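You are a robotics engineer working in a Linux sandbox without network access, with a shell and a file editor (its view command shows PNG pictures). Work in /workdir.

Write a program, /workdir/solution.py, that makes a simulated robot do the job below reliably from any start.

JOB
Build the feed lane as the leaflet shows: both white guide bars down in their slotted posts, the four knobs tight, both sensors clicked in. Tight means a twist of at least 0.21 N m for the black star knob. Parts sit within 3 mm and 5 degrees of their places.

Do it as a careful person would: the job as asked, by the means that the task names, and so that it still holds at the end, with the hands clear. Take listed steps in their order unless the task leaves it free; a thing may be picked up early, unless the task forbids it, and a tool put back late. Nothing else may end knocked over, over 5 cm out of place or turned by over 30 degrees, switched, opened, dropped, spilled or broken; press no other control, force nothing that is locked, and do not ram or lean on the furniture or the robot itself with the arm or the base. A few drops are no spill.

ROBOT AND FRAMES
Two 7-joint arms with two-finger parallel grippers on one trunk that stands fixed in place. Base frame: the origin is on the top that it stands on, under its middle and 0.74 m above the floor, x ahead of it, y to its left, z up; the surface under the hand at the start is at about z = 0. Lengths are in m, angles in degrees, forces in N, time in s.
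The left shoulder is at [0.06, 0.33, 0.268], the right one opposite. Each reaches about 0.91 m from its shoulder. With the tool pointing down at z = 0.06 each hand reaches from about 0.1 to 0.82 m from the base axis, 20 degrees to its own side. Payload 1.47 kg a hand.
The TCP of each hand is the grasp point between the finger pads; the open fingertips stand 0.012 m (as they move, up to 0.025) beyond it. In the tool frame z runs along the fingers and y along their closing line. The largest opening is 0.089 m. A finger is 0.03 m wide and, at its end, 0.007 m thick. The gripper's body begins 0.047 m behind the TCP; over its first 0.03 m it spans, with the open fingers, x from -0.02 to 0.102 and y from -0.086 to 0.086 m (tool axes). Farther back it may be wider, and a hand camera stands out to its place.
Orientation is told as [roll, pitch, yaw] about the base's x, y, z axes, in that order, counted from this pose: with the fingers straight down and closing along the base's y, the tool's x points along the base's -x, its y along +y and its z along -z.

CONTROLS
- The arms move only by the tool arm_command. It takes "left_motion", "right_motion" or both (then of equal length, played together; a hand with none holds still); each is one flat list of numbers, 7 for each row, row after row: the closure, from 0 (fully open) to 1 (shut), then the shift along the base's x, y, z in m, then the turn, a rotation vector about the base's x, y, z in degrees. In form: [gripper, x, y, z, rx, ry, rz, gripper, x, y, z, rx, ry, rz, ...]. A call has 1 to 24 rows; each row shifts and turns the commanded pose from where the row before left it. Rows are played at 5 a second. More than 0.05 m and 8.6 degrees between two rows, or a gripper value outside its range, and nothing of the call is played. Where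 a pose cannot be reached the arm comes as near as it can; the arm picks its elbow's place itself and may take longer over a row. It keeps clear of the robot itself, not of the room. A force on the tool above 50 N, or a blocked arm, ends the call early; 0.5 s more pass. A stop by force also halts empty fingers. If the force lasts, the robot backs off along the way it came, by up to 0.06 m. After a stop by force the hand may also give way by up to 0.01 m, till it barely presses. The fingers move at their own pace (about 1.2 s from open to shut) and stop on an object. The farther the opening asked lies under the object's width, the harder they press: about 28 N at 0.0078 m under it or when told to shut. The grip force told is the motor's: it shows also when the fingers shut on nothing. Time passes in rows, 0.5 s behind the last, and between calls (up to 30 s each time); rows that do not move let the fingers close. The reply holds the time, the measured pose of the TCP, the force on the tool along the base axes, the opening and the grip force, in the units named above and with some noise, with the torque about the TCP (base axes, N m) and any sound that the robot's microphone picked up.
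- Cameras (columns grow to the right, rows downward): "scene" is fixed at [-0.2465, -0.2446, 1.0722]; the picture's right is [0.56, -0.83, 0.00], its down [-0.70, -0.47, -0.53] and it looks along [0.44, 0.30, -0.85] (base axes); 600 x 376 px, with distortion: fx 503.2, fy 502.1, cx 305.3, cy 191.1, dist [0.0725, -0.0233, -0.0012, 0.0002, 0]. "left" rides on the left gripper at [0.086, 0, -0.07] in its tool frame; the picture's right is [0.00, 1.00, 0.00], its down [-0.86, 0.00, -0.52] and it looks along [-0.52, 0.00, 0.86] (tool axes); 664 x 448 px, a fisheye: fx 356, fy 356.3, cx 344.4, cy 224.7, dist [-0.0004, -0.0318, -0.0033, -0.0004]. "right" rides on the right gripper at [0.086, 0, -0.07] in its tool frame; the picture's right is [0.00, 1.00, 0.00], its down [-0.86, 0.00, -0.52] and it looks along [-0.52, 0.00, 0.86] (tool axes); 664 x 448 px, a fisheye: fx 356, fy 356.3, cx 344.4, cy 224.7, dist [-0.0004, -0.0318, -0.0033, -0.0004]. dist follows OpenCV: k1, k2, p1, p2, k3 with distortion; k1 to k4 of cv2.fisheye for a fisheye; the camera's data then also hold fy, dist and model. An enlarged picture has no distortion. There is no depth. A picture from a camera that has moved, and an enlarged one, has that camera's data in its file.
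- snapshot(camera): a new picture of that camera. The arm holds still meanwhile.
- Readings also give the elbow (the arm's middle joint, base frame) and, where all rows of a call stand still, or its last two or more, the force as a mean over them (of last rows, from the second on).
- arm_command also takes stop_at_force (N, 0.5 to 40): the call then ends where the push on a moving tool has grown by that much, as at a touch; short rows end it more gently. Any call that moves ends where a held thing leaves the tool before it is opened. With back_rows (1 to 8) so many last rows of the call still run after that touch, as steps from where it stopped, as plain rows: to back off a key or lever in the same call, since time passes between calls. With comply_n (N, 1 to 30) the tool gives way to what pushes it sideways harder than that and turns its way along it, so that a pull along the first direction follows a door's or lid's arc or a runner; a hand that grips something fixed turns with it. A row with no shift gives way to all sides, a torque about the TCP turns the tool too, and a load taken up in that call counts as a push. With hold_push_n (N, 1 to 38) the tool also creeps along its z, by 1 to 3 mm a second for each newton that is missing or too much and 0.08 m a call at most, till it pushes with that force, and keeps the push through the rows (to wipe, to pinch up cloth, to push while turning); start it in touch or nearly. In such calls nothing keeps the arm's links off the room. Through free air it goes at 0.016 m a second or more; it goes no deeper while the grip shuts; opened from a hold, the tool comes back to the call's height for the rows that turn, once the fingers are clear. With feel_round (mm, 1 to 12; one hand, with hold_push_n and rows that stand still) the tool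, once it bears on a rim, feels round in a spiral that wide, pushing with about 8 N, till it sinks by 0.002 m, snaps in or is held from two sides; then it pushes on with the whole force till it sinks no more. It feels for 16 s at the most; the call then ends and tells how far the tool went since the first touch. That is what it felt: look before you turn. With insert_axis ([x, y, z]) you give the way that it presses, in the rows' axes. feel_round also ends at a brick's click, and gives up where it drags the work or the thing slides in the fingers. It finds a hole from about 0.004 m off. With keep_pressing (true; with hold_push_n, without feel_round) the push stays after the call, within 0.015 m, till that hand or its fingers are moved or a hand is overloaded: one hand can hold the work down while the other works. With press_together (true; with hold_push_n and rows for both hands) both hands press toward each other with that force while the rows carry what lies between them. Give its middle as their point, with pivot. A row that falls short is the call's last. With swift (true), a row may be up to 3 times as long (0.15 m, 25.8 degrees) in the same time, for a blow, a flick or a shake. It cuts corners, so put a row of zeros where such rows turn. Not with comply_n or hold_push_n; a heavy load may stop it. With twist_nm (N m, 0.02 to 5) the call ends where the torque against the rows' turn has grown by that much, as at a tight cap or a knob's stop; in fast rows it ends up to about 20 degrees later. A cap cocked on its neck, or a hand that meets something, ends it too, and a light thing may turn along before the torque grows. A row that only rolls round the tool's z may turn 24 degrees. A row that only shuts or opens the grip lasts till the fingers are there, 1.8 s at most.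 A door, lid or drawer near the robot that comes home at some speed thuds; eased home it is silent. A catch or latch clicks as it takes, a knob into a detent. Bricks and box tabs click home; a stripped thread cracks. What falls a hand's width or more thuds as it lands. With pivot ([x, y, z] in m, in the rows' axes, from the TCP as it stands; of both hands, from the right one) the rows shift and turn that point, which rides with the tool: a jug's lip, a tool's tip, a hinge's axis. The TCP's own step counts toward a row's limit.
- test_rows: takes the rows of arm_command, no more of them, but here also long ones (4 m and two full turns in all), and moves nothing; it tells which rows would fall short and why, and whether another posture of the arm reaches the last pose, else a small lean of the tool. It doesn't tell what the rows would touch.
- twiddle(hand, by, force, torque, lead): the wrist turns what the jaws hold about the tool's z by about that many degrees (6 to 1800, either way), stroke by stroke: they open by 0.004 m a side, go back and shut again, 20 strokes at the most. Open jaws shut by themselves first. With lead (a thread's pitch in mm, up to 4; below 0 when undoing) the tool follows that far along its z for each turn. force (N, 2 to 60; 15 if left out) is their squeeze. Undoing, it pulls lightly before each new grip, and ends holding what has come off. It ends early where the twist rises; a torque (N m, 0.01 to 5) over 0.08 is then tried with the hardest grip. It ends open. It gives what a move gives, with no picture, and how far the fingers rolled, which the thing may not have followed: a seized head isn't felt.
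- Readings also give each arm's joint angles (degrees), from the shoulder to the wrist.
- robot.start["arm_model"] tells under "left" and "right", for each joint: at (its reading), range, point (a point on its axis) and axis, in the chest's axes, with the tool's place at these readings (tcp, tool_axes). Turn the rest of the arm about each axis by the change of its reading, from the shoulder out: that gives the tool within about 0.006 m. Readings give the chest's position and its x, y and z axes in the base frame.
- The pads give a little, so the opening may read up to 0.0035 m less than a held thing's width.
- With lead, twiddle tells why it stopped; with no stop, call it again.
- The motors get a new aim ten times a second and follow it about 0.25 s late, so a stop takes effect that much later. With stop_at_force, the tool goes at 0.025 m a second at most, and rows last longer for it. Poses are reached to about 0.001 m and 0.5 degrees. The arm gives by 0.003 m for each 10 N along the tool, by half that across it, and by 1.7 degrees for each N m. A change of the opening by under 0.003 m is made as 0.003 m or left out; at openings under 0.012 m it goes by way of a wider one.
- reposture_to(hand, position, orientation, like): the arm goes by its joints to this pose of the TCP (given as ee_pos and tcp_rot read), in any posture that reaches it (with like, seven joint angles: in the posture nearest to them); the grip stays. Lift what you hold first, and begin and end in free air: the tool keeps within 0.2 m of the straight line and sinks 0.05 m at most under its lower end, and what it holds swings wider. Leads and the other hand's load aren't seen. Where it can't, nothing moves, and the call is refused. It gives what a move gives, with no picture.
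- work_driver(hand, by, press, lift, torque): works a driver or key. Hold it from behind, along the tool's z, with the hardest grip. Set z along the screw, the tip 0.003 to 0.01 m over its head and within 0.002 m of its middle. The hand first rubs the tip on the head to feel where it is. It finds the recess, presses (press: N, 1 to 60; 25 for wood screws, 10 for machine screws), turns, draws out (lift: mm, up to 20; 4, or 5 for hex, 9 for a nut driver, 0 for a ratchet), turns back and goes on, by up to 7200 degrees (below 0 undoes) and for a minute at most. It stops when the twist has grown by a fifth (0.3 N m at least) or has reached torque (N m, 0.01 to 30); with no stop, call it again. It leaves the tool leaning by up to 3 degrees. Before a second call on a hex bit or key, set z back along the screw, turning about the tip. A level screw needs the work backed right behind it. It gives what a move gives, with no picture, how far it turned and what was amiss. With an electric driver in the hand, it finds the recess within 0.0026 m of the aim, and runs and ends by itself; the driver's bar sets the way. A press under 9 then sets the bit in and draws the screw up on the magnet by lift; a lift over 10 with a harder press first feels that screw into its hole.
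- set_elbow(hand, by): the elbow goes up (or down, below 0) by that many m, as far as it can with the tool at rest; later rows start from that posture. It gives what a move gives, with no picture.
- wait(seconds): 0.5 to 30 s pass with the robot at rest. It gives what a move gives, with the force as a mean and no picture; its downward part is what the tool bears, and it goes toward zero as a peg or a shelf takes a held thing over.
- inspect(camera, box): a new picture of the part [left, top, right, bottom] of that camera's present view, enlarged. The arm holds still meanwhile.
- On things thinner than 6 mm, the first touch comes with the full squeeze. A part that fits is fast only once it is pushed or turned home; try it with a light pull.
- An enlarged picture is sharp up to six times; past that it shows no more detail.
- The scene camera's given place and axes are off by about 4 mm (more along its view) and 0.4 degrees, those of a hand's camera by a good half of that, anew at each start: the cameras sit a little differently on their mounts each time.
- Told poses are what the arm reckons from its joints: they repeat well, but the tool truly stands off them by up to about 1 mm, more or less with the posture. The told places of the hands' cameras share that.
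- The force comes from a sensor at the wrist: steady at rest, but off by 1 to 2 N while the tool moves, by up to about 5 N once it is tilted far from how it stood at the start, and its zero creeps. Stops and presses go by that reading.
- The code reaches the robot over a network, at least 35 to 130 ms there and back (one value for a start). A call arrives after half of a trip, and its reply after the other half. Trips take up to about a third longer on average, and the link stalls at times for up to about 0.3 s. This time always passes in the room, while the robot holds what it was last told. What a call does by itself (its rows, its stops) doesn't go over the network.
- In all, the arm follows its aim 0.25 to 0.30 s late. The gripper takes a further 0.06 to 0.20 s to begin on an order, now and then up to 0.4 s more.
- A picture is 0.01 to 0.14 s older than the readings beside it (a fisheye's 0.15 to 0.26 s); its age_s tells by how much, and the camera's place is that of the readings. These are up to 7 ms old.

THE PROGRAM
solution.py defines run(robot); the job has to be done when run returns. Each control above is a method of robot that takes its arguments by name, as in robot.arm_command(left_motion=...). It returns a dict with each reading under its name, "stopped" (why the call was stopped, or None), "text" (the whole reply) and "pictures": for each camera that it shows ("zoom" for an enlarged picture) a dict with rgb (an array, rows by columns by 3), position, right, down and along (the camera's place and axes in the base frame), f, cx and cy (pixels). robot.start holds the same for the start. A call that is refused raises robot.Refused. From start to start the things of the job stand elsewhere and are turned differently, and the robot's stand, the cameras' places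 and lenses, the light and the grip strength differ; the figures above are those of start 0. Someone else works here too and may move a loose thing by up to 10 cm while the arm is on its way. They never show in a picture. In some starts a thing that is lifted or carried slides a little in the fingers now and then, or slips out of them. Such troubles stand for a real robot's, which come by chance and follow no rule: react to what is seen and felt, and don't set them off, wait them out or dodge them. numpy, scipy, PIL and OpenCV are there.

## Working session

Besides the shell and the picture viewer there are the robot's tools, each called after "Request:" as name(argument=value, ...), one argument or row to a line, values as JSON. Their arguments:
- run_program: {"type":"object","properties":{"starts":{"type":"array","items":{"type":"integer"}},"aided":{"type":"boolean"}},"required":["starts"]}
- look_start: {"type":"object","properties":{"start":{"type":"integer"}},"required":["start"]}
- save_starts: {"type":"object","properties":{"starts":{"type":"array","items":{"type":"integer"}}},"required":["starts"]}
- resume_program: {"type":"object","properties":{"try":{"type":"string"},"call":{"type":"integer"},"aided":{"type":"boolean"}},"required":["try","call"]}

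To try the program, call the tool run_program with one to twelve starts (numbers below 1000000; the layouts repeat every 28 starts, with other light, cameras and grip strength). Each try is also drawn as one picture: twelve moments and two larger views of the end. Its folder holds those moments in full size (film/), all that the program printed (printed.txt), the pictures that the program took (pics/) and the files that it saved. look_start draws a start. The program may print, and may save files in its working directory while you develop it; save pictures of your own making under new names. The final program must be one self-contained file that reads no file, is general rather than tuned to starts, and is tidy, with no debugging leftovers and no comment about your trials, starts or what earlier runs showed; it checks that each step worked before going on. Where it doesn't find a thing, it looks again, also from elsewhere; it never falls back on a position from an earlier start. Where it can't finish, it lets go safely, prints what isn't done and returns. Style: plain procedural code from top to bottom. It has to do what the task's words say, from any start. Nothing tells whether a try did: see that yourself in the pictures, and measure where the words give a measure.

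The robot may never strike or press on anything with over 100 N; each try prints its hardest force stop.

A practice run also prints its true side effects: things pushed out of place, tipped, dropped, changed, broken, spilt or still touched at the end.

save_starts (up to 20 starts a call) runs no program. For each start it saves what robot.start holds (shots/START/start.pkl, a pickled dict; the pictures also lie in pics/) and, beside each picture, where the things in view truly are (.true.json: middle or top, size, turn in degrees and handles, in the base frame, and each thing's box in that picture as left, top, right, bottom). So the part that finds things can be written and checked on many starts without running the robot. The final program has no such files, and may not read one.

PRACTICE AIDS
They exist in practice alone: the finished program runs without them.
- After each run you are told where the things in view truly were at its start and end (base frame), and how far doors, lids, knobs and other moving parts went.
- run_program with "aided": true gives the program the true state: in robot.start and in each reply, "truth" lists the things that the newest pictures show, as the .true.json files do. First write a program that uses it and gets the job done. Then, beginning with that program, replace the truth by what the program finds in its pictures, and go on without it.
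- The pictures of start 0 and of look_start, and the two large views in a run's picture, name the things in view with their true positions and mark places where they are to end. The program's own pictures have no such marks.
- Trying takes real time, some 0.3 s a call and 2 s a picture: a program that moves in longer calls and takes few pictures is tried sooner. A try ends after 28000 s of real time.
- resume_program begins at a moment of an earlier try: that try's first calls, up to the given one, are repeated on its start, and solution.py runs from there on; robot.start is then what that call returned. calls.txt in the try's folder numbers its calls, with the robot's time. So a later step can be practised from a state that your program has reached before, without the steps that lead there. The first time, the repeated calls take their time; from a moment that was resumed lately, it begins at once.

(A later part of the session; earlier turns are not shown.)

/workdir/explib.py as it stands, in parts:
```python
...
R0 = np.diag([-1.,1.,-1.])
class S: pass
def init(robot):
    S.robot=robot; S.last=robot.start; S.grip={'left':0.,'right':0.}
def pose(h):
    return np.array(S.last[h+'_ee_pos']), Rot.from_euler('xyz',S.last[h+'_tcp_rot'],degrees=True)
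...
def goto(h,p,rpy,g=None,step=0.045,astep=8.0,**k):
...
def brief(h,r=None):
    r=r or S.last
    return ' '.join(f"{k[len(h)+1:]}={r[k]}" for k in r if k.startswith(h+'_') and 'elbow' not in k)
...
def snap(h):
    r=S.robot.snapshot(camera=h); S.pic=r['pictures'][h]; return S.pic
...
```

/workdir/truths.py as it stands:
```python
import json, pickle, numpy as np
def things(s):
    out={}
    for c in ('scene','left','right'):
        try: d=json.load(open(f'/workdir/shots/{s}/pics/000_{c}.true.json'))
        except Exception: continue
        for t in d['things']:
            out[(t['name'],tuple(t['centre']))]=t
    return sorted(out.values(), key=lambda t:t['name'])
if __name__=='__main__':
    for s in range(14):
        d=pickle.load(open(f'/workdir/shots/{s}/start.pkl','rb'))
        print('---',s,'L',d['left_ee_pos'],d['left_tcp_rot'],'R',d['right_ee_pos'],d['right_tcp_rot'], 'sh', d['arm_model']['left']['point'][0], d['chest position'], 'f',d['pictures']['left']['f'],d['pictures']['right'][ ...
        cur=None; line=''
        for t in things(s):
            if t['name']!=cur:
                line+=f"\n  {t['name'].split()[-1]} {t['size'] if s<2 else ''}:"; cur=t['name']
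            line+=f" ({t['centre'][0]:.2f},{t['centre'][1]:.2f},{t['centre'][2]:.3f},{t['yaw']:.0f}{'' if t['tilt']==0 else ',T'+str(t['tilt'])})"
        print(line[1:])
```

View /workdir/pics/m.png

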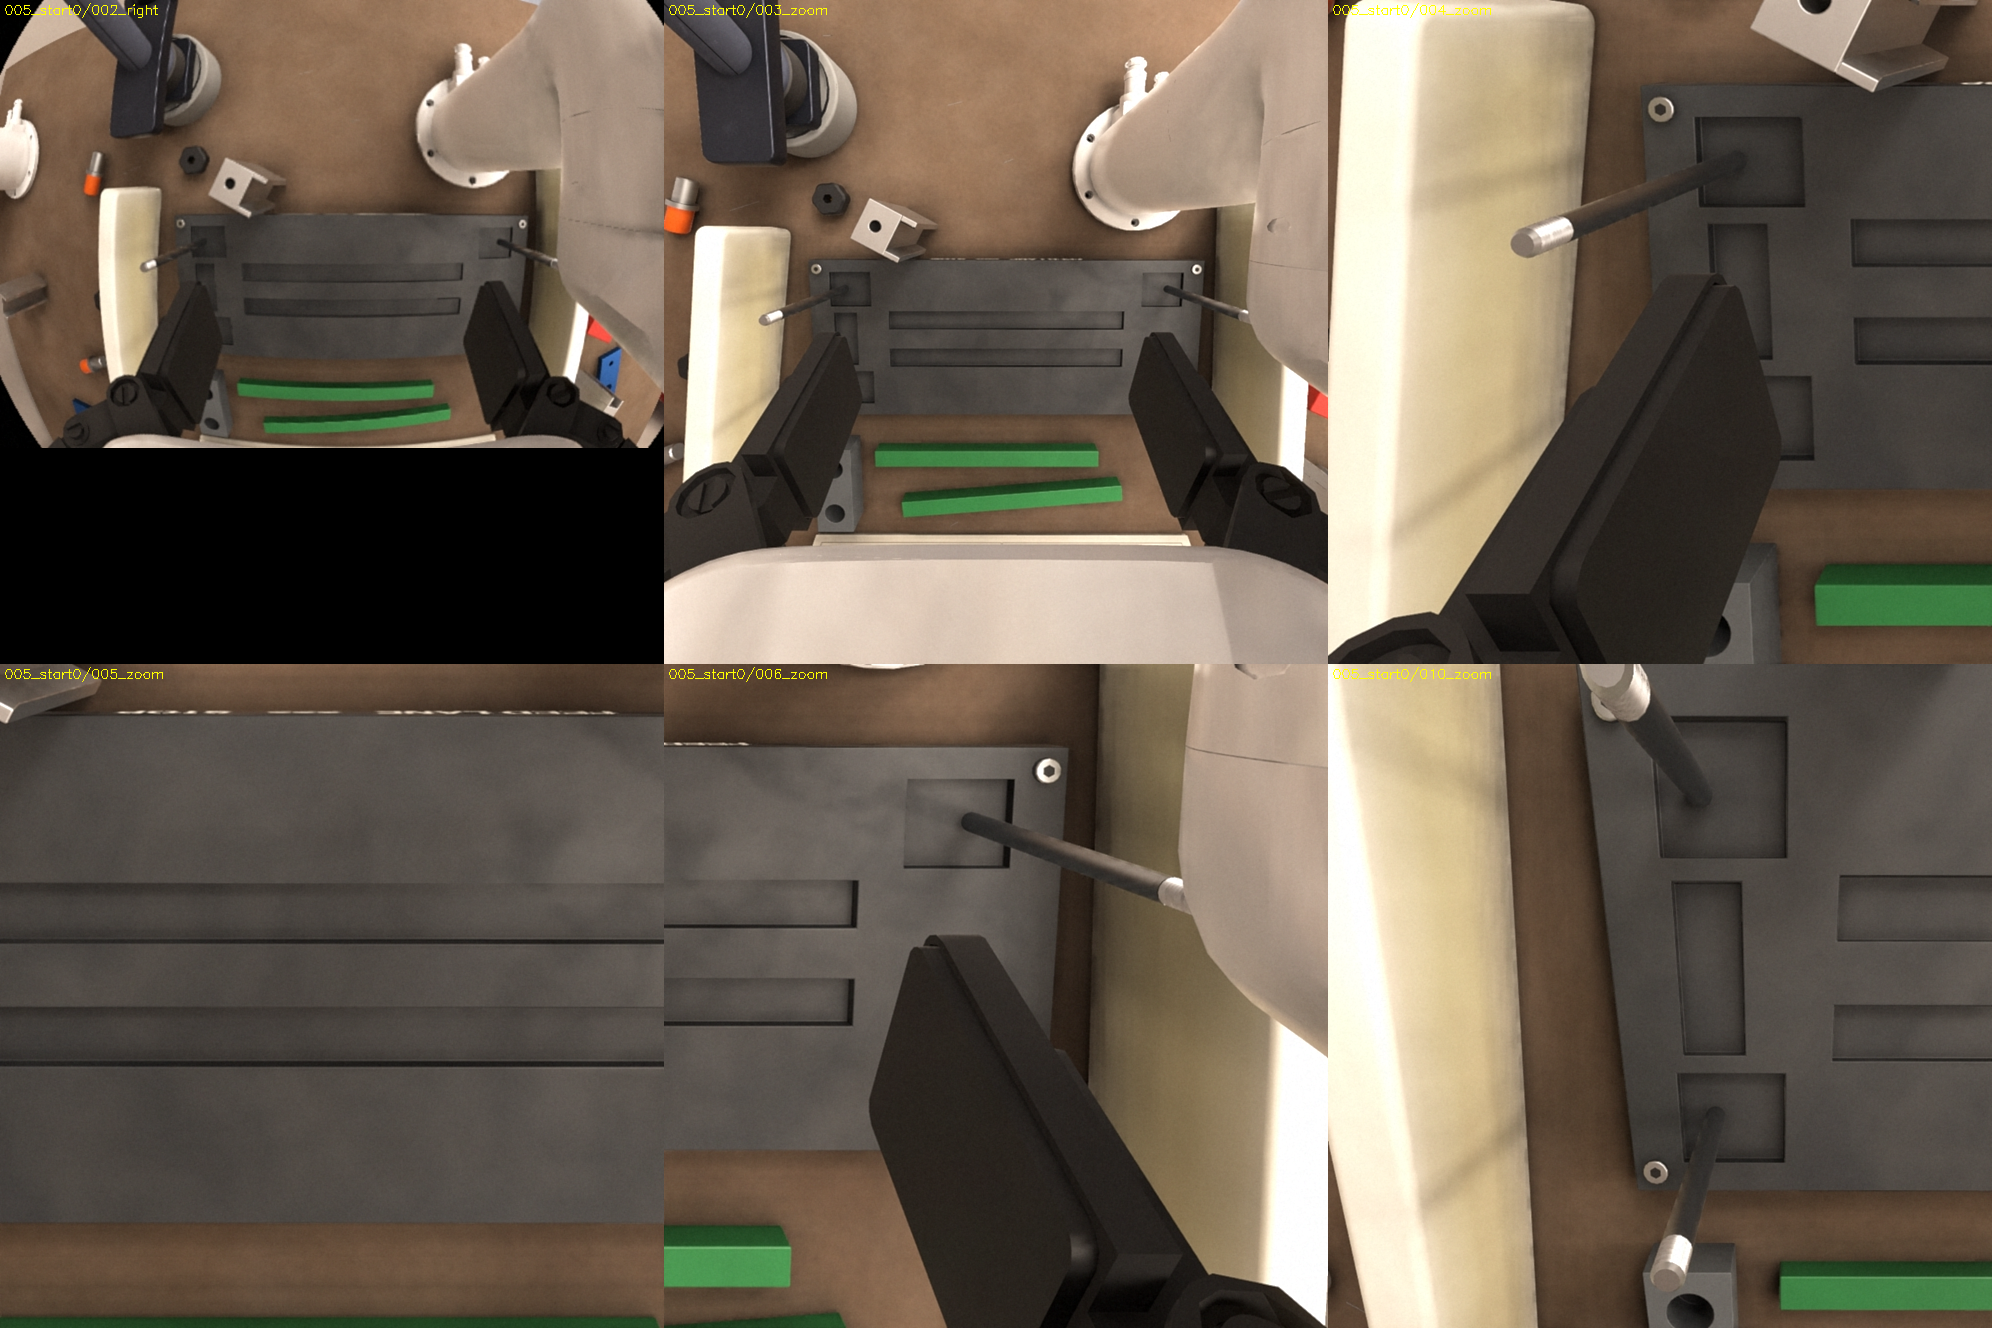

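View /workdir/pics/m2.png

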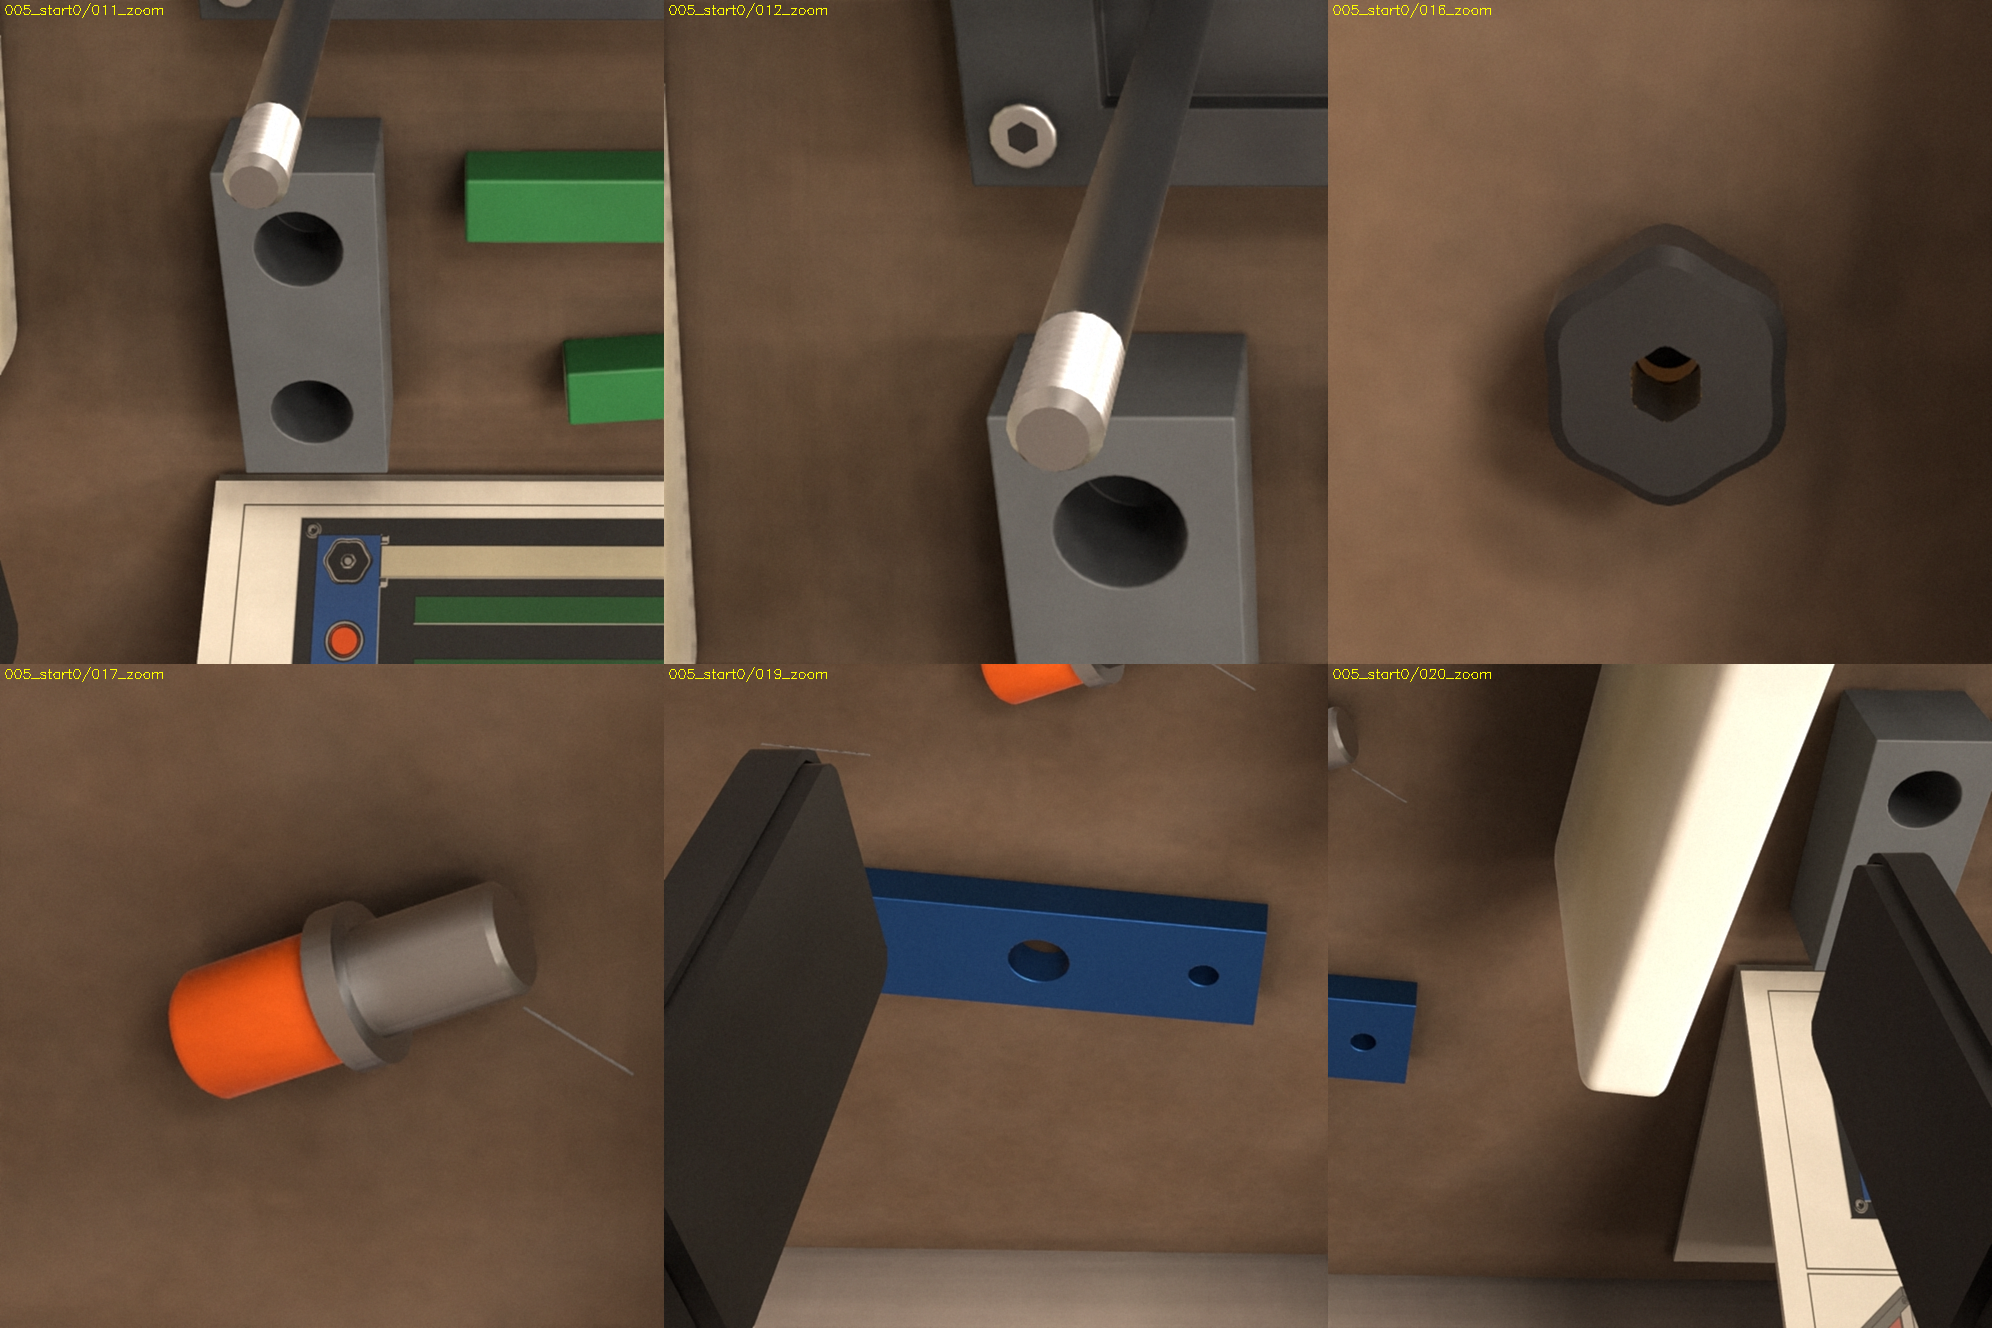

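```bash
cd /workdir; cat > dev.py <<'EOF'
import numpy as np, cv2, json, pickle, glob, os
def load(path):
    pic=json.load(open(path[:-4]+'.json'))
    for k in ('position','right','down','along','dist'):
        if k in pic: pic[k]=np.array(pic[k],float)
    pic['rgb']=cv2.imread(path)[:,:,::-1].copy()
    return pic
def proj(pic,P):
    P=np.asarray(P,float)-pic['position']
    x,y,z=P@pic['right'],P@pic['down'],P@pic['along']
    if pic.get('model')=='fisheye':
        r=np.hypot(x,y)+1e-12; t=np.arctan2(r,z); k=pic['dist']
        s=t*(1+k[0]*t**2+k[1]*t**4+k[2]*t**6+k[3]*t**8)/r
        s=np.where(t>1.25,1e5,s)
        return np.stack([pic['cx']+pic['f']*x*s,pic['cy']+pic['fy']*y*s],-1)
    z=np.where(z<1e-3,1e-3,z)
    x,y=x/z,y/z
    if pic.get('model')=='radial':
        k=pic['dist']; r2=np.minimum(x*x+y*y,1.0); s=1+k[0]*r2+k[1]*r2*r2+k[4]*r2**3
        x,y=x*s+2*k[2]*x*y+k[3]*(r2+2*x*x),y*s+k[2]*(r2+2*y*y)+2*k[3]*x*y
    return np.stack([pic['cx']+pic['f']*x,pic['cy']+pic.get('fy',pic['f'])*y],-1)
def ray(pic,uv):
    uv=np.asarray(uv,float)
    x=(uv[...,0]-pic['cx'])/pic['f']; y=(uv[...,1]-pic['cy'])/pic.get('fy',pic['f'])
    if pic.get('model')=='fisheye':
        k=pic['dist']; d=np.hypot(x,y)+1e-12; t=d.copy()
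        for _ in range(12): t=d/(1+k[0]*t**2+k[1]*t**4+k[2]*t**6+k[3]*t**8)
        v=np.stack([x/d*np.sin(t),y/d*np.sin(t),np.cos(t)],-1)
    elif pic.get('model')=='radial':
        k=pic['dist']; x0,y0=x,y
        for _ in range(10):
            r2=x*x+y*y; s=1+k[0]*r2+k[1]*r2*r2; x,y=x0/s,y0/s
        v=np.stack([x,y,np.ones_like(x)],-1)
    else: v=np.stack([x,y,np.ones_like(x)],-1)
    v=v@np.array([pic['right'],pic['down'],pic['along']])
    return v/np.linalg.norm(v,axis=-1,keepdims=True)
def onz(pic,uv,z):
    v=ray(pic,uv); return pic['position']+v*((z-pic['position'][2])/v[...,2])[...,None]
def ortho(pic,z,x0,x1,y0,y1,res):
    xs=np.arange(x1,x0,-res); ys=np.arange(y1,y0,-res)
    X,Y=np.meshgrid(xs,ys,indexing='ij')
    uv=proj(pic,np.stack([X,Y,np.full_like(X,z)],-1)).astype(np.float32)
    return cv2.remap(pic['rgb'],np.clip(uv[...,0],-9,5000),np.clip(uv[...,1],-9,5000),cv2.INTER_LINEAR)
def grid(im,x0,x1,y0,y1,res,step=0.1):
    im=im.copy()
    for x in np.arange(np.ceil(x0/step)*step,x1,step):
        r=int(round((x1-x)/res)); cv2.line(im,(0,r),(im.shape[1],r),(255,255,0),1); cv2.putText(im,f'{x:.2f}',(2,r-2),0,0.35,(255,255,0))
    for y in np.arange(np.ceil(y0/step)*step,y1,step):
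        c=int(round((y1-y)/res)); cv2.line(im,(c,0),(c,im.shape[0]),(255,255,0),1); cv2.putText(im,f'{y:.2f}',(c+2,10),0,0.35,(255,255,0))
    return im
def save(name,rgb): cv2.imwrite('/workdir/pics/'+name,np.ascontiguousarray(rgb[:,:,::-1]))
EOF
python3 - <<'EOF'
from dev import *
from truths import things
sz={}
for s in range(14):
    for t in things(s): sz.setdefault(t['name'],set()).add(tuple(t['size']))
print(sz)
B=(-0.3,0.9,-1.1,1.1,0.0035)
rows=[]
for s in (0,1,3,4,9):
    ims=[]
    for c in ('scene','left','right'):
        o=ortho(load(f'shots/{s}/pics/000_{c}.png'),0,*B)
        g=grid(o,*B,step=0.2); ims.append(cv2.addWeighted(o,0.6,g,0.4,0))
    rows.append(np.hstack(ims))
save('m.png',np.vstack(rows))
EOF
```

```text
{'black star knob': {(0.032, 0.028, 0.024)}, 'blue bridge': {(0.044, 0.14, 0.012)}, 'green slide strip': {(0.24, 0.018, 0.016)}, 'orange sensor': {(0.026, 0.026, 0.054)}, 'red stop block': {(0.022, 0.054, 0.055)}, 'slotted post': {(0.04, 0.034, 0.105)}, 'white guide bar': {(0.3, 0.022, 0.099)}}
```

View /workdir/pics/m.png

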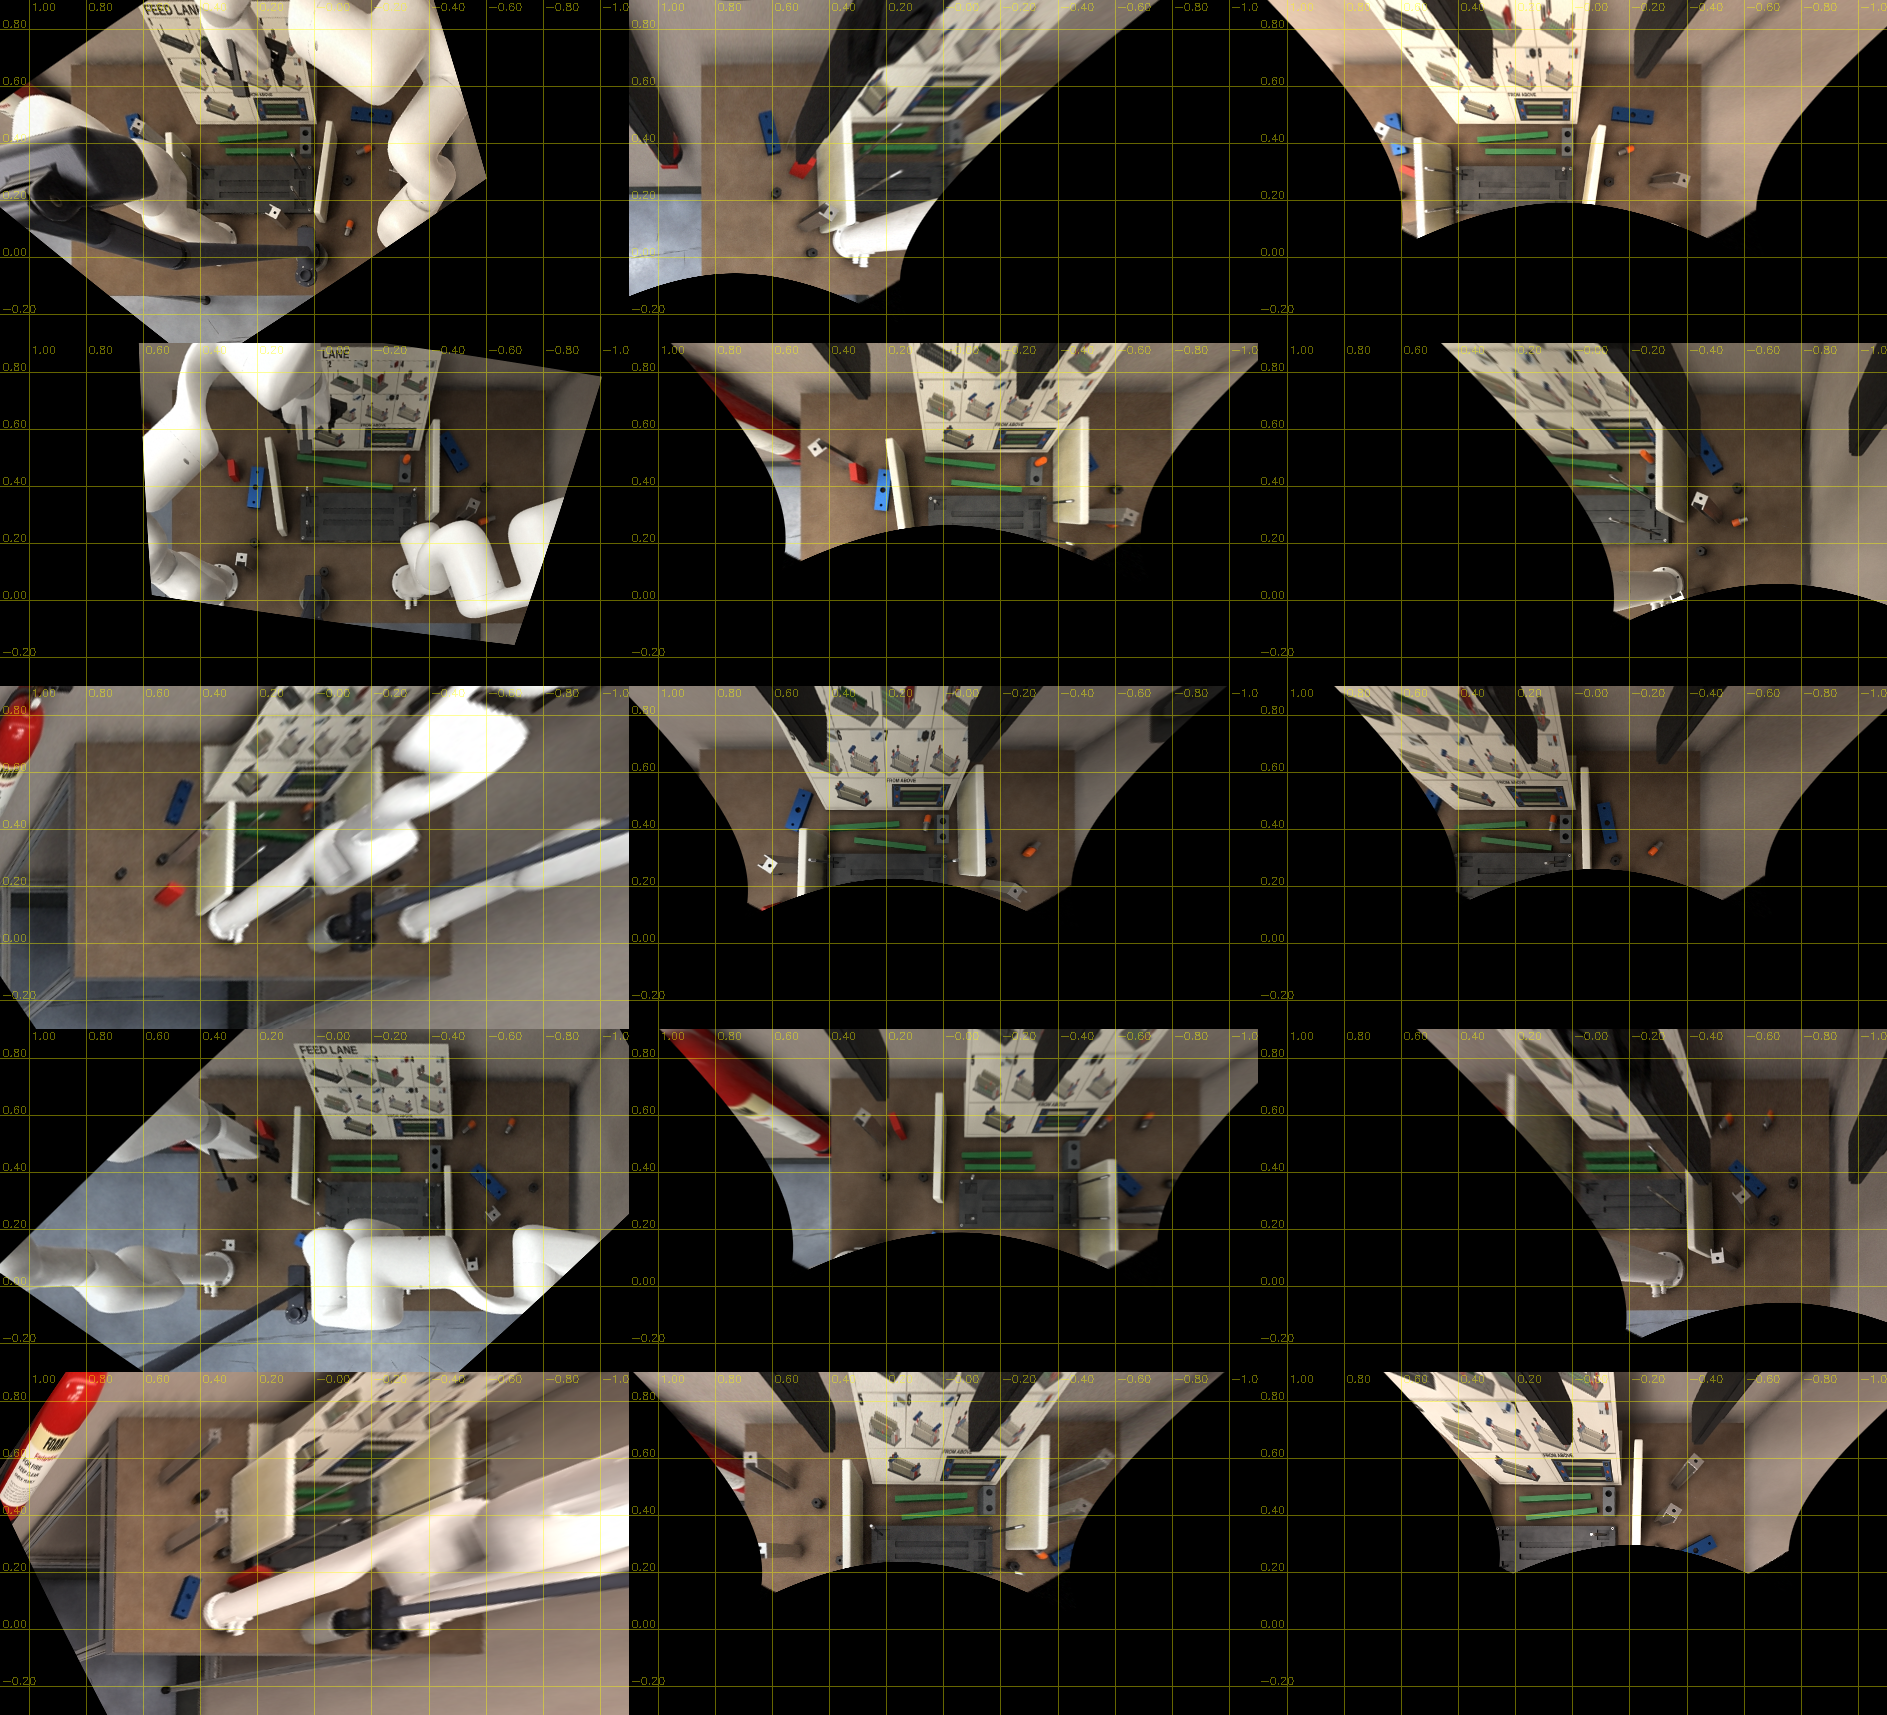

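```bash
cd /workdir; cat > e3.py <<'EOF'
import time, pickle
def tr(h,wps):
    p0,r0=pose(h); rows=[]
    for p,rpy in wps:
        r1=Rot.from_euler('xyz',rpy,degrees=True)
        rows+=[0.5]+list(np.array(p)-p0)+list(np.degrees((r1*r0.inv()).as_rotvec())); p0,r0=np.array(p),r1
    t=time.time()
    try:
        r=S.robot.test_rows(**{h+'_motion':[float(x) for x in rows]}); print(h,wps[-1],{k:v for k,v in r.items() if k not in('pictures','truth')}, round(time.time()-t,2))
    except S.robot.Refused as e: print('refused',e)
def rp(h,p,rpy,like=None):
    t=time.time()
    try:
        k={} if like is None else {'like':like}
        r=S.robot.reposture_to(hand=h,position=p,orientation=rpy,**k); S.last=r; print('RP',p,rpy,like,'->',r['text'].split('\n')[0], r['clock'],r['stopped'],r[h+'_joint angles'],r[h+'_ee_pos'],r[h+'_tcp_rot'],round(time.time()-t,2))
        return r
    except S.robot.Refused as e: print('RP refused',p,rpy,like,e,round(time.time()-t,2))
def run(robot):
    init(robot)
    goto('right',[0.40,-0.2,0.40],[0,0,0]); print(brief('right'))
    for yaw in (0,90,180,-90):
        tr('left',[([0.35,0.6,0.3],[0,0,yaw*0.999]),([0.3,0.365,0.25],[0,0,yaw*0.999]),([0.185,0.365,0.25],[0,0,yaw*0.999]),([0.185,0.365,0.11],[0,0,yaw*0.999])])
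    tr('right',[([0.185,0.365,0.25],[0,0,90]),([0.185,0.365,0.11],[0,0,90])])
    tr('right',[([0.185,0.365,0.155],[0,0,90])])
    tr('right',[([0.093,0.027,0.3],[0,0,180]),([0.093,0.027,0.03],[0,0,180])])
    tr('left',[([0.015,0.475,0.3],[0,0,-90]),([0.015,0.475,0.03],[0,0,-90])])
    r=rp('left',[0.35,0.6,0.3],[0,0,0]); print(r['text'])
    r=rp('left',[0.35,0.4,0.3],[0,0,179])
    r=rp('left',[0.185,0.365,0.28],[0,0,179])
    snap('scene')
EOF
cat explib.py e3.py > solution.py
```

```text
(no output)
```

Request:
run_program(
  starts=[0],
)

```text
start 0: the program ran to its end; ended at 9 s after 13 calls; force stops 0; side effects: none; picture: runs/006_start0/film.png
truly, at the start (base frame, m): green slide strip middle [0.367, 0.18, 0.008], turned -90.0 degrees; white guide bar middle [0.233, 0.433, 0.05], turned 2.0 degrees; blue bridge middle [0.428, 0.612, 0.006], turned 104.0 degrees; green slide strip middle [0.417, 0.207, 0.008], turned -85.0 degrees; white guide bar middle [0.269, -0.054, 0.05], turned -8.0 degrees; blue bridge middle [0.494, -0.204, 0.006], turned 174.0 degrees; slotted post middle [0.112, 0.492, 0.052], turned -124.0 degrees; slotted post middle [0.395, 0.532, 0.052], turned -27.0 degrees; slotted post middle [0.264, -0.287, 0.052], turned -108.0 degrees; slotted post middle [0.123, 0.104, 0.052], turned -118.0 degrees; red stop block middle [0.293, 0.515, 0.028], turned 156.0 degrees; orange sensor middle [0.098, -0.124, 0.013], turned -19.0 degrees; orange sensor middle [0.37, -0.177, 0.013], turned -68.0 degrees; black star knob middle [0.015, 0.475, 0.012], turned 2.0 degrees; black star knob middle [0.216, 0.593, 0.012], turned -120.0 degrees; black star knob middle [0.093, 0.027, 0.012], turned 155.0 degrees
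truly, at the end (base frame, m): green slide strip middle [0.367, 0.18, 0.008], turned -90.0 degrees; white guide bar middle [0.233, 0.433, 0.05], turned 2.0 degrees; blue bridge middle [0.428, 0.612, 0.006], turned 104.0 degrees; green slide strip middle [0.417, 0.207, 0.008], turned -85.0 degrees; white guide bar middle [0.269, -0.054, 0.05], turned -8.0 degrees; blue bridge middle [0.494, -0.204, 0.006], turned 174.0 degrees; slotted post middle [0.112, 0.492, 0.052], turned -124.0 degrees; slotted post middle [0.395, 0.532, 0.052], turned -27.0 degrees; slotted post middle [0.264, -0.287, 0.052], turned -108.0 degrees; slotted post middle [0.123, 0.104, 0.052], turned -118.0 degrees; red stop block middle [0.293, 0.515, 0.028], turned 156.0 degrees; orange sensor middle [0.098, -0.124, 0.013], turned -19.0 degrees; orange sensor middle [0.37, -0.177, 0.013], turned -68.0 degrees; black star knob middle [0.015, 0.475, 0.012], turned 2.0 degrees; black star knob middle [0.216, 0.593, 0.012], turned -120.0 degrees; black star knob middle [0.093, 0.027, 0.012], turned 155.0 degrees
 m and 26.0 degrees; no clear posture reaches the last pose from here)'} 0.41
right ([0.185, 0.365, 0.155], [0, 0, 90]) {'stopped': None, 'text': 'right hand would fall short: row 1 (row 1: the arm would meet the other arm; short by 0.153 m and 21.0 degrees; no clear posture reaches the last pose from here)', 'right hand would fall short': 'row 1 (row 1: the arm would meet the other arm; short by 0.153 m and 21.0 degrees; no clear posture reaches the last pose from here)'} 0.38
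right ([0.093, 0.027, 0.03], [0, 0, 180]) {'stopped': None, 'text': 'right hand would fall short: row 1, 2 (row 1: joint 1, 7 at its end (1 is at the shoulder); short by 0.114 m and 53.0 degrees; another posture of the arm reaches the last pose)', 'right hand would fall short': 'row 1, 2 (row 1: joint 1, 7 at its end (1 is at the shoulder); short by 0.114 m and 53.0 degrees; another posture of the arm reaches the last pose)'} 0.37
left ([0.015, 0.475, 0.03], [0, 0, -90]) {'stopped': None, 'text': 'left hand would fall short: row 2 (row 2: joint 2, 4 at its end (1 is at the shoulder); short by 0.053 m and 0.0 degrees; another posture of the arm reaches the last pose)', 'left hand would fall short': 'row 2 (row 2: joint 2, 4 at its end (1 is at the shoulder); short by 0.053 m and 0.0 degrees; another posture of the arm reaches the last pose)'} 0.39
RP [0.35, 0.6, 0.3] [0, 0, 0] None -> clock: 3.9 3.9 None [-72.2, -17.9, 25.6, 121.4, 7.8, 75.1, 130.4] [0.351, 0.5989, 0.3] [0.0, 0.2, 0.1] 0.76
clock: 3.9
left_ee_pos: [0.351, 0.5989, 0.3]
left_tcp_rot: [0.0, 0.2, 0.1]
left_wrist_force: [0.2, -0.1, 0.2]
left_torque: [0.01, 0.02, 0.0]
left_finger_gap: 0.0888
left_finger_force: 0.2
left_joint angles: [-72.2, -17.9, 25.6, 121.4, 7.8, 75.1, 130.4]
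left_elbow: [0.0679, 0.2802, 0.5609]
right_ee_pos: [0.4, -0.2003, 0.4001]
right_tcp_rot: [-0.1, -0.1, -0.1]
right_wrist_force: [0.0, 0.1, -0.1]
right_torque: [-0.01, 0.0, -0.01]
right_finger_gap: 0.0888
right_finger_force: 0.1
right_joint angles: [37.6, -21.0, -12.7, 108.9, -4.7, 91.6, -154.4]
right_elbow: [0.0222, -0.374, 0.5599]
chest position: [0.0002, 0.0001, 0.2679]
chest axes: [[1.0, -0.0002, 0.0], [0.0002, 1.0, 0.0], [0.0, 0.0, 1.0]]
RP [0.35, 0.4, 0.3] [0, 0, 179] None -> clock: 7.1 7.1 None [28.3, -42.9, -29.7, 135.9, -20.0, 83.6, 6.9] [0.3496, 0.3996, 0.2997] [-0.2, -0.2, 178.9] 1.66
RP [0.185, 0.365, 0.28] [0, 0, 179] None -> clock: 8.5 8.5 None [-0.8, -76.5, -6.3, 155.7, -6.4, 100.4, -4.5] [0.185, 0.3651, 0.2797] [-0.2, 0.2, 179.0] 1.04
```

```bash
cd /workdir; cat $(ls -d runs/* | tail -1)/printed.txt
```

```text
ee_pos=[0.3995, -0.2002, 0.4001] tcp_rot=[0.0, -0.1, 0.0] wrist_force=[0.0, 0.2, -0.1] torque=[-0.03, 0.0, -0.01] finger_gap=0.0888 finger_force=0.0 joint angles=[37.6, -21.1, -12.7, 109.0, -4.6, 91.6, -154.4]
left ([0.185, 0.365, 0.11], [0, 0, 0.0]) {'stopped': None, 'text': "left hand would fall short: row 4 (row 4: the arm would meet the robot's body; short by 0.14 m and 0.0 degrees; no clear posture reaches the last pose from here; it does with the tool turned by [-30.0, 0.0, 0.0] degrees about the base axes)", 'left hand would fall short': "row 4 (row 4: the arm would meet the robot's body; short by 0.14 m and 0.0 degrees; no clear posture reaches the last pose from here; it does with the tool turned by [-30.0, 0.0, 0.0] degrees about the base axes)"} 0.47
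left ([0.185, 0.365, 0.11], [0, 0, 89.91]) {'stopped': None, 'text': "left hand would fall short: row 3, 4 (row 3: the arm would meet the robot's body; short by 0.086 m and 0.0 degrees; no clear posture reaches the last pose from here; it does with the tool turned by [-21.0, 21.0, 0.0] degrees about the base axes)", 'left hand would fall short': "row 3, 4 (row 3: the arm would meet the robot's body; short by 0.086 m and 0.0 degrees; no clear posture reaches the last pose from here; it does with the tool turned by [-21.0, 21.0, 0.0] degrees about the base axes)"} 0.5
left ([0.185, 0.365, 0.11], [0, 0, 179.82]) {'stopped': None, 'text': 'left hand would fall short: row 1, 2, 3, 4 (row 1: joint 1, 7 at its end (1 is at the shoulder); short by 0.109 m and 63.0 degrees; another posture of the arm reaches the last pose)', 'left hand would fall short': 'row 1, 2, 3, 4 (row 1: joint 1, 7 at its end (1 is at the shoulder); short by 0.109 m and 63.0 degrees; another posture of the arm reaches the last pose)'} 0.47
left ([0.185, 0.365, 0.11], [0, 0, -89.91]) {'stopped': None, 'text': "left hand would fall short: row 4 (row 4: the arm would meet the robot's body; short by 0.14 m and 0.0 degrees; no clear posture reaches the last pose from here; it does with the tool turned by [0.0, 30.0, 0.0] degrees about the base axes)", 'left hand would fall short': "row 4 (row 4: the arm would meet the robot's body; short by 0.14 m and 0.0 degrees; no clear posture reaches the last pose from here; it does with the tool turned by [0.0, 30.0, 0.0] degrees about the base axes)"} 0.62
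right ([0.185, 0.365, 0.11], [0, 0, 90]) {'stopped': None, 'text': 'right hand would fall short: row 1, 2 (row 1: the arm would meet the other arm; short by 0.177 m and 26.0 degrees; no clear posture reaches the last pose from here)', 'right hand would fall short': 'row 1, 2 (row 1: the arm would meet the other arm; short by 0.177 m and 26.0 degrees; no clear posture reaches the last pose from here)'} 0.41
right ([0.185, 0.365, 0.155], [0, 0, 90]) {'stopped': None, 'text': 'right hand would fall short: row 1 (row 1: the arm would meet the other arm; short by 0.153 m and 21.0 degrees; no clear posture reaches the last pose from here)', 'right hand would fall short': 'row 1 (row 1: the arm would meet the other arm; short by 0.153 m and 21.0 degrees; no clear posture reaches the last pose from here)'} 0.38
right ([0.093, 0.027, 0.03], [0, 0, 180]) {'stopped': None, 'text': 'right hand would fall short: row 1, 2 (row 1: joint 1, 7 at its end (1 is at the shoulder); short by 0.114 m and 53.0 degrees; another posture of the arm reaches the last pose)', 'right hand would fall short': 'row 1, 2 (row 1: joint 1, 7 at its end (1 is at the shoulder); short by 0.114 m and 53.0 degrees; another posture of the arm reaches the last pose)'} 0.37
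left ([0.015, 0.475, 0.03], [0, 0, -90]) {'stopped': None, 'text': 'left hand would fall short: row 2 (row 2: joint 2, 4 at its end (1 is at the shoulder); short by 0.053 m and 0.0 degrees; another posture of the arm reaches the last pose)', 'left hand would fall short': 'row 2 (row 2: joint 2, 4 at its end (1 is at the shoulder); short by 0.053 m and 0.0 degrees; another posture of the arm reaches the last pose)'} 0.39
RP [0.35, 0.6, 0.3] [0, 0, 0] None -> clock: 3.9 3.9 None [-72.2, -17.9, 25.6, 121.4, 7.8, 75.1, 130.4] [0.351, 0.5989, 0.3] [0.0, 0.2, 0.1] 0.76
clock: 3.9
left_ee_pos: [0.351, 0.5989, 0.3]
left_tcp_rot: [0.0, 0.2, 0.1]
left_wrist_force: [0.2, -0.1, 0.2]
left_torque: [0.01, 0.02, 0.0]
left_finger_gap: 0.0888
left_finger_force: 0.2
left_joint angles: [-72.2, -17.9, 25.6, 121.4, 7.8, 75.1, 130.4]
left_elbow: [0.0679, 0.2802, 0.5609]
right_ee_pos: [0.4, -0.2003, 0.4001]
right_tcp_rot: [-0.1, -0.1, -0.1]
right_wrist_force: [0.0, 0.1, -0.1]
right_torque: [-0.01, 0.0, -0.01]
right_finger_gap: 0.0888
right_finger_force: 0.1
right_joint angles: [37.6, -21.0, -12.7, 108.9, -4.7, 91.6, -154.4]
right_elbow: [0.0222, -0.374, 0.5599]
chest position: [0.0002, 0.0001, 0.2679]
chest axes: [[1.0, -0.0002, 0.0], [0.0002, 1.0, 0.0], [0.0, 0.0, 1.0]]
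RP [0.35, 0.4, 0.3] [0, 0, 179] None -> clock: 7.1 7.1 None [28.3, -42.9, -29.7, 135.9, -20.0, 83.6, 6.9] [0.3496, 0.3996, 0.2997] [-0.2, -0.2, 178.9] 1.66
RP [0.185, 0.365, 0.28] [0, 0, 179] None -> clock: 8.5 8.5 None [-0.8, -76.5, -6.3, 155.7, -6.4, 100.4, -4.5] [0.185, 0.3651, 0.2797] [-0.2, 0.2, 179.0] 1.04
```

```bash
cd /workdir; cat > kin0.py <<'EOF'
import numpy as np, pickle
from scipy.spatial.transform import Rotation as Rot
def zero_model(st,h):
    m=st['arm_model'][h]; P=np.array(m['point'],float); A=np.array(m['axis'],float); A/=np.linalg.norm(A,axis=1,keepdims=True)
    R=np.eye(3); t=np.zeros(3); P0=[];A0=[]
    for i in range(7):
        P0.append(R@P[i]+t); A0.append(R@A[i])
        Ri=Rot.from_rotvec(A[i]*np.radians(-m['at'][i])).as_matrix()
        t=R@(P[i]-Ri@P[i])+t; R=R@Ri
    return np.array(P0),np.array(A0),R@np.array(m['tcp'])+t,R@np.array(m['tool_axes']).T
if __name__=='__main__':
  np.set_printoptions(precision=4,suppress=True)
  for s in (0,1,5):
    st=pickle.load(open(f'shots/{s}/start.pkl','rb'))
    for h in ('left','right'):
        P,A,t,R=zero_model(st,h); print(s,h); print(np.hstack([P,A])); print(t,R.T.ravel())
EOF
python3 kin0.py
```

```text
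0 left
[[ 0.06    0.33    0.      0.      0.     -1.    ]
 [ 0.06    0.33    0.      0.      1.      0.    ]
 [ 0.06    0.33    0.2931 -0.0001  0.0001 -1.    ]
 [ 0.1125  0.3299  0.2931  0.0001  1.     -0.    ]
 [ 0.0351  0.33    0.6356 -0.     -0.     -1.    ]
 [ 0.0351  0.33    0.6356  0.0001  1.      0.    ]
 [-0.0409  0.33    0.7326  0.     -0.     -1.    ]]
[-0.0408  0.33    0.8824] [-1.      0.0002 -0.     -0.0002 -1.      0.     -0.      0.      1.    ]
0 right
[[ 0.06   -0.33    0.      0.      0.      1.    ]
 [ 0.06   -0.33    0.     -0.      1.      0.    ]
 [ 0.06   -0.33    0.2931 -0.0001 -0.      1.    ]
 [ 0.1125 -0.33    0.293   0.      1.     -0.    ]
 [ 0.035  -0.33    0.6355  0.     -0.      1.    ]
 [ 0.035  -0.33    0.6355  0.      1.     -0.    ]
 [-0.041  -0.33    0.7325 -0.0001  0.0001  1.    ]]
[-0.0411 -0.33    0.8823] [-1.      0.0001 -0.0001 -0.0001 -1.      0.0001 -0.0001  0.0001  1.    ]
1 left
[[ 0.06    0.33    0.      0.      0.     -1.    ]
 [ 0.06    0.33    0.      0.      1.      0.    ]
 [ 0.06    0.33    0.293  -0.0001  0.     -1.    ]
 [ 0.1125  0.33    0.293   0.      1.      0.    ]
 [ 0.035   0.33    0.6355 -0.0001 -0.     -1.    ]
 [ 0.035   0.33    0.6355  0.0001  1.     -0.    ]
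 [-0.041   0.33    0.7325 -0.0001 -0.     -1.    ]]
[-0.0411  0.33    0.8823] [-1.      0.0001  0.0001 -0.0001 -1.      0.      0.0001  0.      1.    ]
1 right
[[ 0.06   -0.33    0.      0.      0.      1.    ]
 [ 0.06   -0.33    0.     -0.      1.      0.    ]
 [ 0.06   -0.33    0.293   0.0001 -0.      1.    ]
 [ 0.1126 -0.33    0.2931 -0.      1.      0.    ]
 [ 0.0351 -0.33    0.6356 -0.     -0.0001  1.    ]
 [ 0.0351 -0.33    0.6356 -0.      1.      0.    ]
 [-0.0409 -0.3301  0.7326  0.     -0.      1.    ]]
[-0.0409 -0.33    0.8824] [-1. -0.  0.  0. -1. -0.  0. -0.  1.]
5 left
[[ 0.06    0.33    0.      0.      0.     -1.    ]
 [ 0.06    0.33    0.      0.      1.      0.    ]
 [ 0.06    0.33    0.293   0.0001  0.     -1.    ]
 [ 0.1125  0.33    0.293   0.      1.      0.    ]
 [ 0.0349  0.3299  0.6355  0.0002  0.     -1.    ]
 [ 0.0349  0.3299  0.6355  0.0001  1.      0.    ]
 [-0.0411  0.33    0.7325  0.0001  0.     -1.    ]]
[-0.0411  0.33    0.8823] [-1.      0.0001 -0.0001 -0.0001 -1.     -0.     -0.0001 -0.      1.    ]
5 right
[[ 0.06   -0.33    0.      0.      0.      1.    ]
 [ 0.06   -0.33    0.     -0.0001  1.      0.    ]
 [ 0.06   -0.33    0.293   0.0001  0.0001  1.    ]
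 [ 0.1125 -0.33    0.2931 -0.0002  1.      0.    ]
 [ 0.035  -0.3301  0.6357  0.     -0.0001  1.    ]
 [ 0.035  -0.3301  0.6357 -0.0002  1.      0.0001]
 [-0.0409 -0.33    0.7327 -0.     -0.0001  1.    ]]
[-0.041  -0.3301  0.8825] [-1.     -0.0001 -0.      0.0001 -1.     -0.0001 -0.     -0.0001  1.    ]
```

```bash
cd /workdir; cat >> explib.py <<'EOF'
def fk_frames(h,q):
    m=S.robot.start['arm_model'][h]; P=np.array(m['point'],float)+S.robot.start['chest position']; A=np.array(m['axis'],float); A/=np.linalg.norm(A,axis=1,keepdims=True)
    R=np.eye(3); t=np.zeros(3)
    for i in range(7):
        Ri=Rot.from_rotvec(A[i]*np.radians(q[i]-m['at'][i])).as_matrix()
        t=R@(P[i]-Ri@P[i])+t; R=R@Ri
    return R@(np.array(m['tcp'])+S.robot.start['chest position'])+t, R@np.array(m['tool_axes']).T
def rpy_of(R): return [float(x) for x in Rot.from_matrix(R@R0.T).as_euler('xyz',degrees=True)]
def rp(h,p,rpy,like=None):
    try:
        k={} if like is None else {'like':[float(x) for x in like]}
        r=S.robot.reposture_to(hand=h,position=[float(x) for x in p],orientation=rpy,**k); S.last=r; print('RP',h,like,'->',r['clock'],r['stopped'],r[h+'_joint angles'],r[h+'_ee_pos'],r[h+'_tcp_rot'])
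        return r
    except S.robot.Refused as e: print('RP refused',h,p,rpy,like,e)
def goq(h,q):
    p,R=fk_frames(h,q); return rp(h,p,rpy_of(R),q)
def look_R(along,down):
    a=np.array(along,float); a/=np.linalg.norm(a); d=np.array(down,float); d-=a*(a@d); d/=np.linalg.norm(d); r=np.cross(d,a)
    C=np.array([[0,1,0],[-0.855,0,-0.5186],[-0.5186,0,0.855]])
    U,_,V=np.linalg.svd(np.array([r,d,a]).T@C); return U@V
def cam_to(h,pos,along,down,like=None):
    R=look_R(along,down); return rp(h,np.array(pos)-R@[0.086,0,-0.07],rpy_of(R),like)
EOF
cat > e4.py <<'EOF'
import pickle
def run(robot):
    init(robot); log=[]
    def shot(h):
        p=snap(h); log.append((p,S.last['left_joint angles'],S.last['right_joint angles']))
    goq('left',[0,0,0,90,0,90,0])
    cam_to('right',[0.25,-0.35,0.50],[0,1,-0.0],[0,0,1]); shot('right')
    goq('left',[-90,0,0,90,0,90,0]); shot('right')
    goq('left',[-90,-30,0,60,0,90,90]); shot('right')
    goq('left',[-170,0,0,90,0,90,0]); shot('right')
    goq('left',[-60,0,0,90,0,90,0])
    goq('right',[0,0,0,90,0,90,0])
    cam_to('left',[0.25,0.35,0.50],[0,-1,0],[0,0,1]); shot('left')
    goq('right',[70,-20,0,90,0,90,0]); shot('left')
    pickle.dump(log,open('armlog.pkl','wb'))
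EOF
cat explib.py e4.py > solution.py
```

```text
(no output)
```

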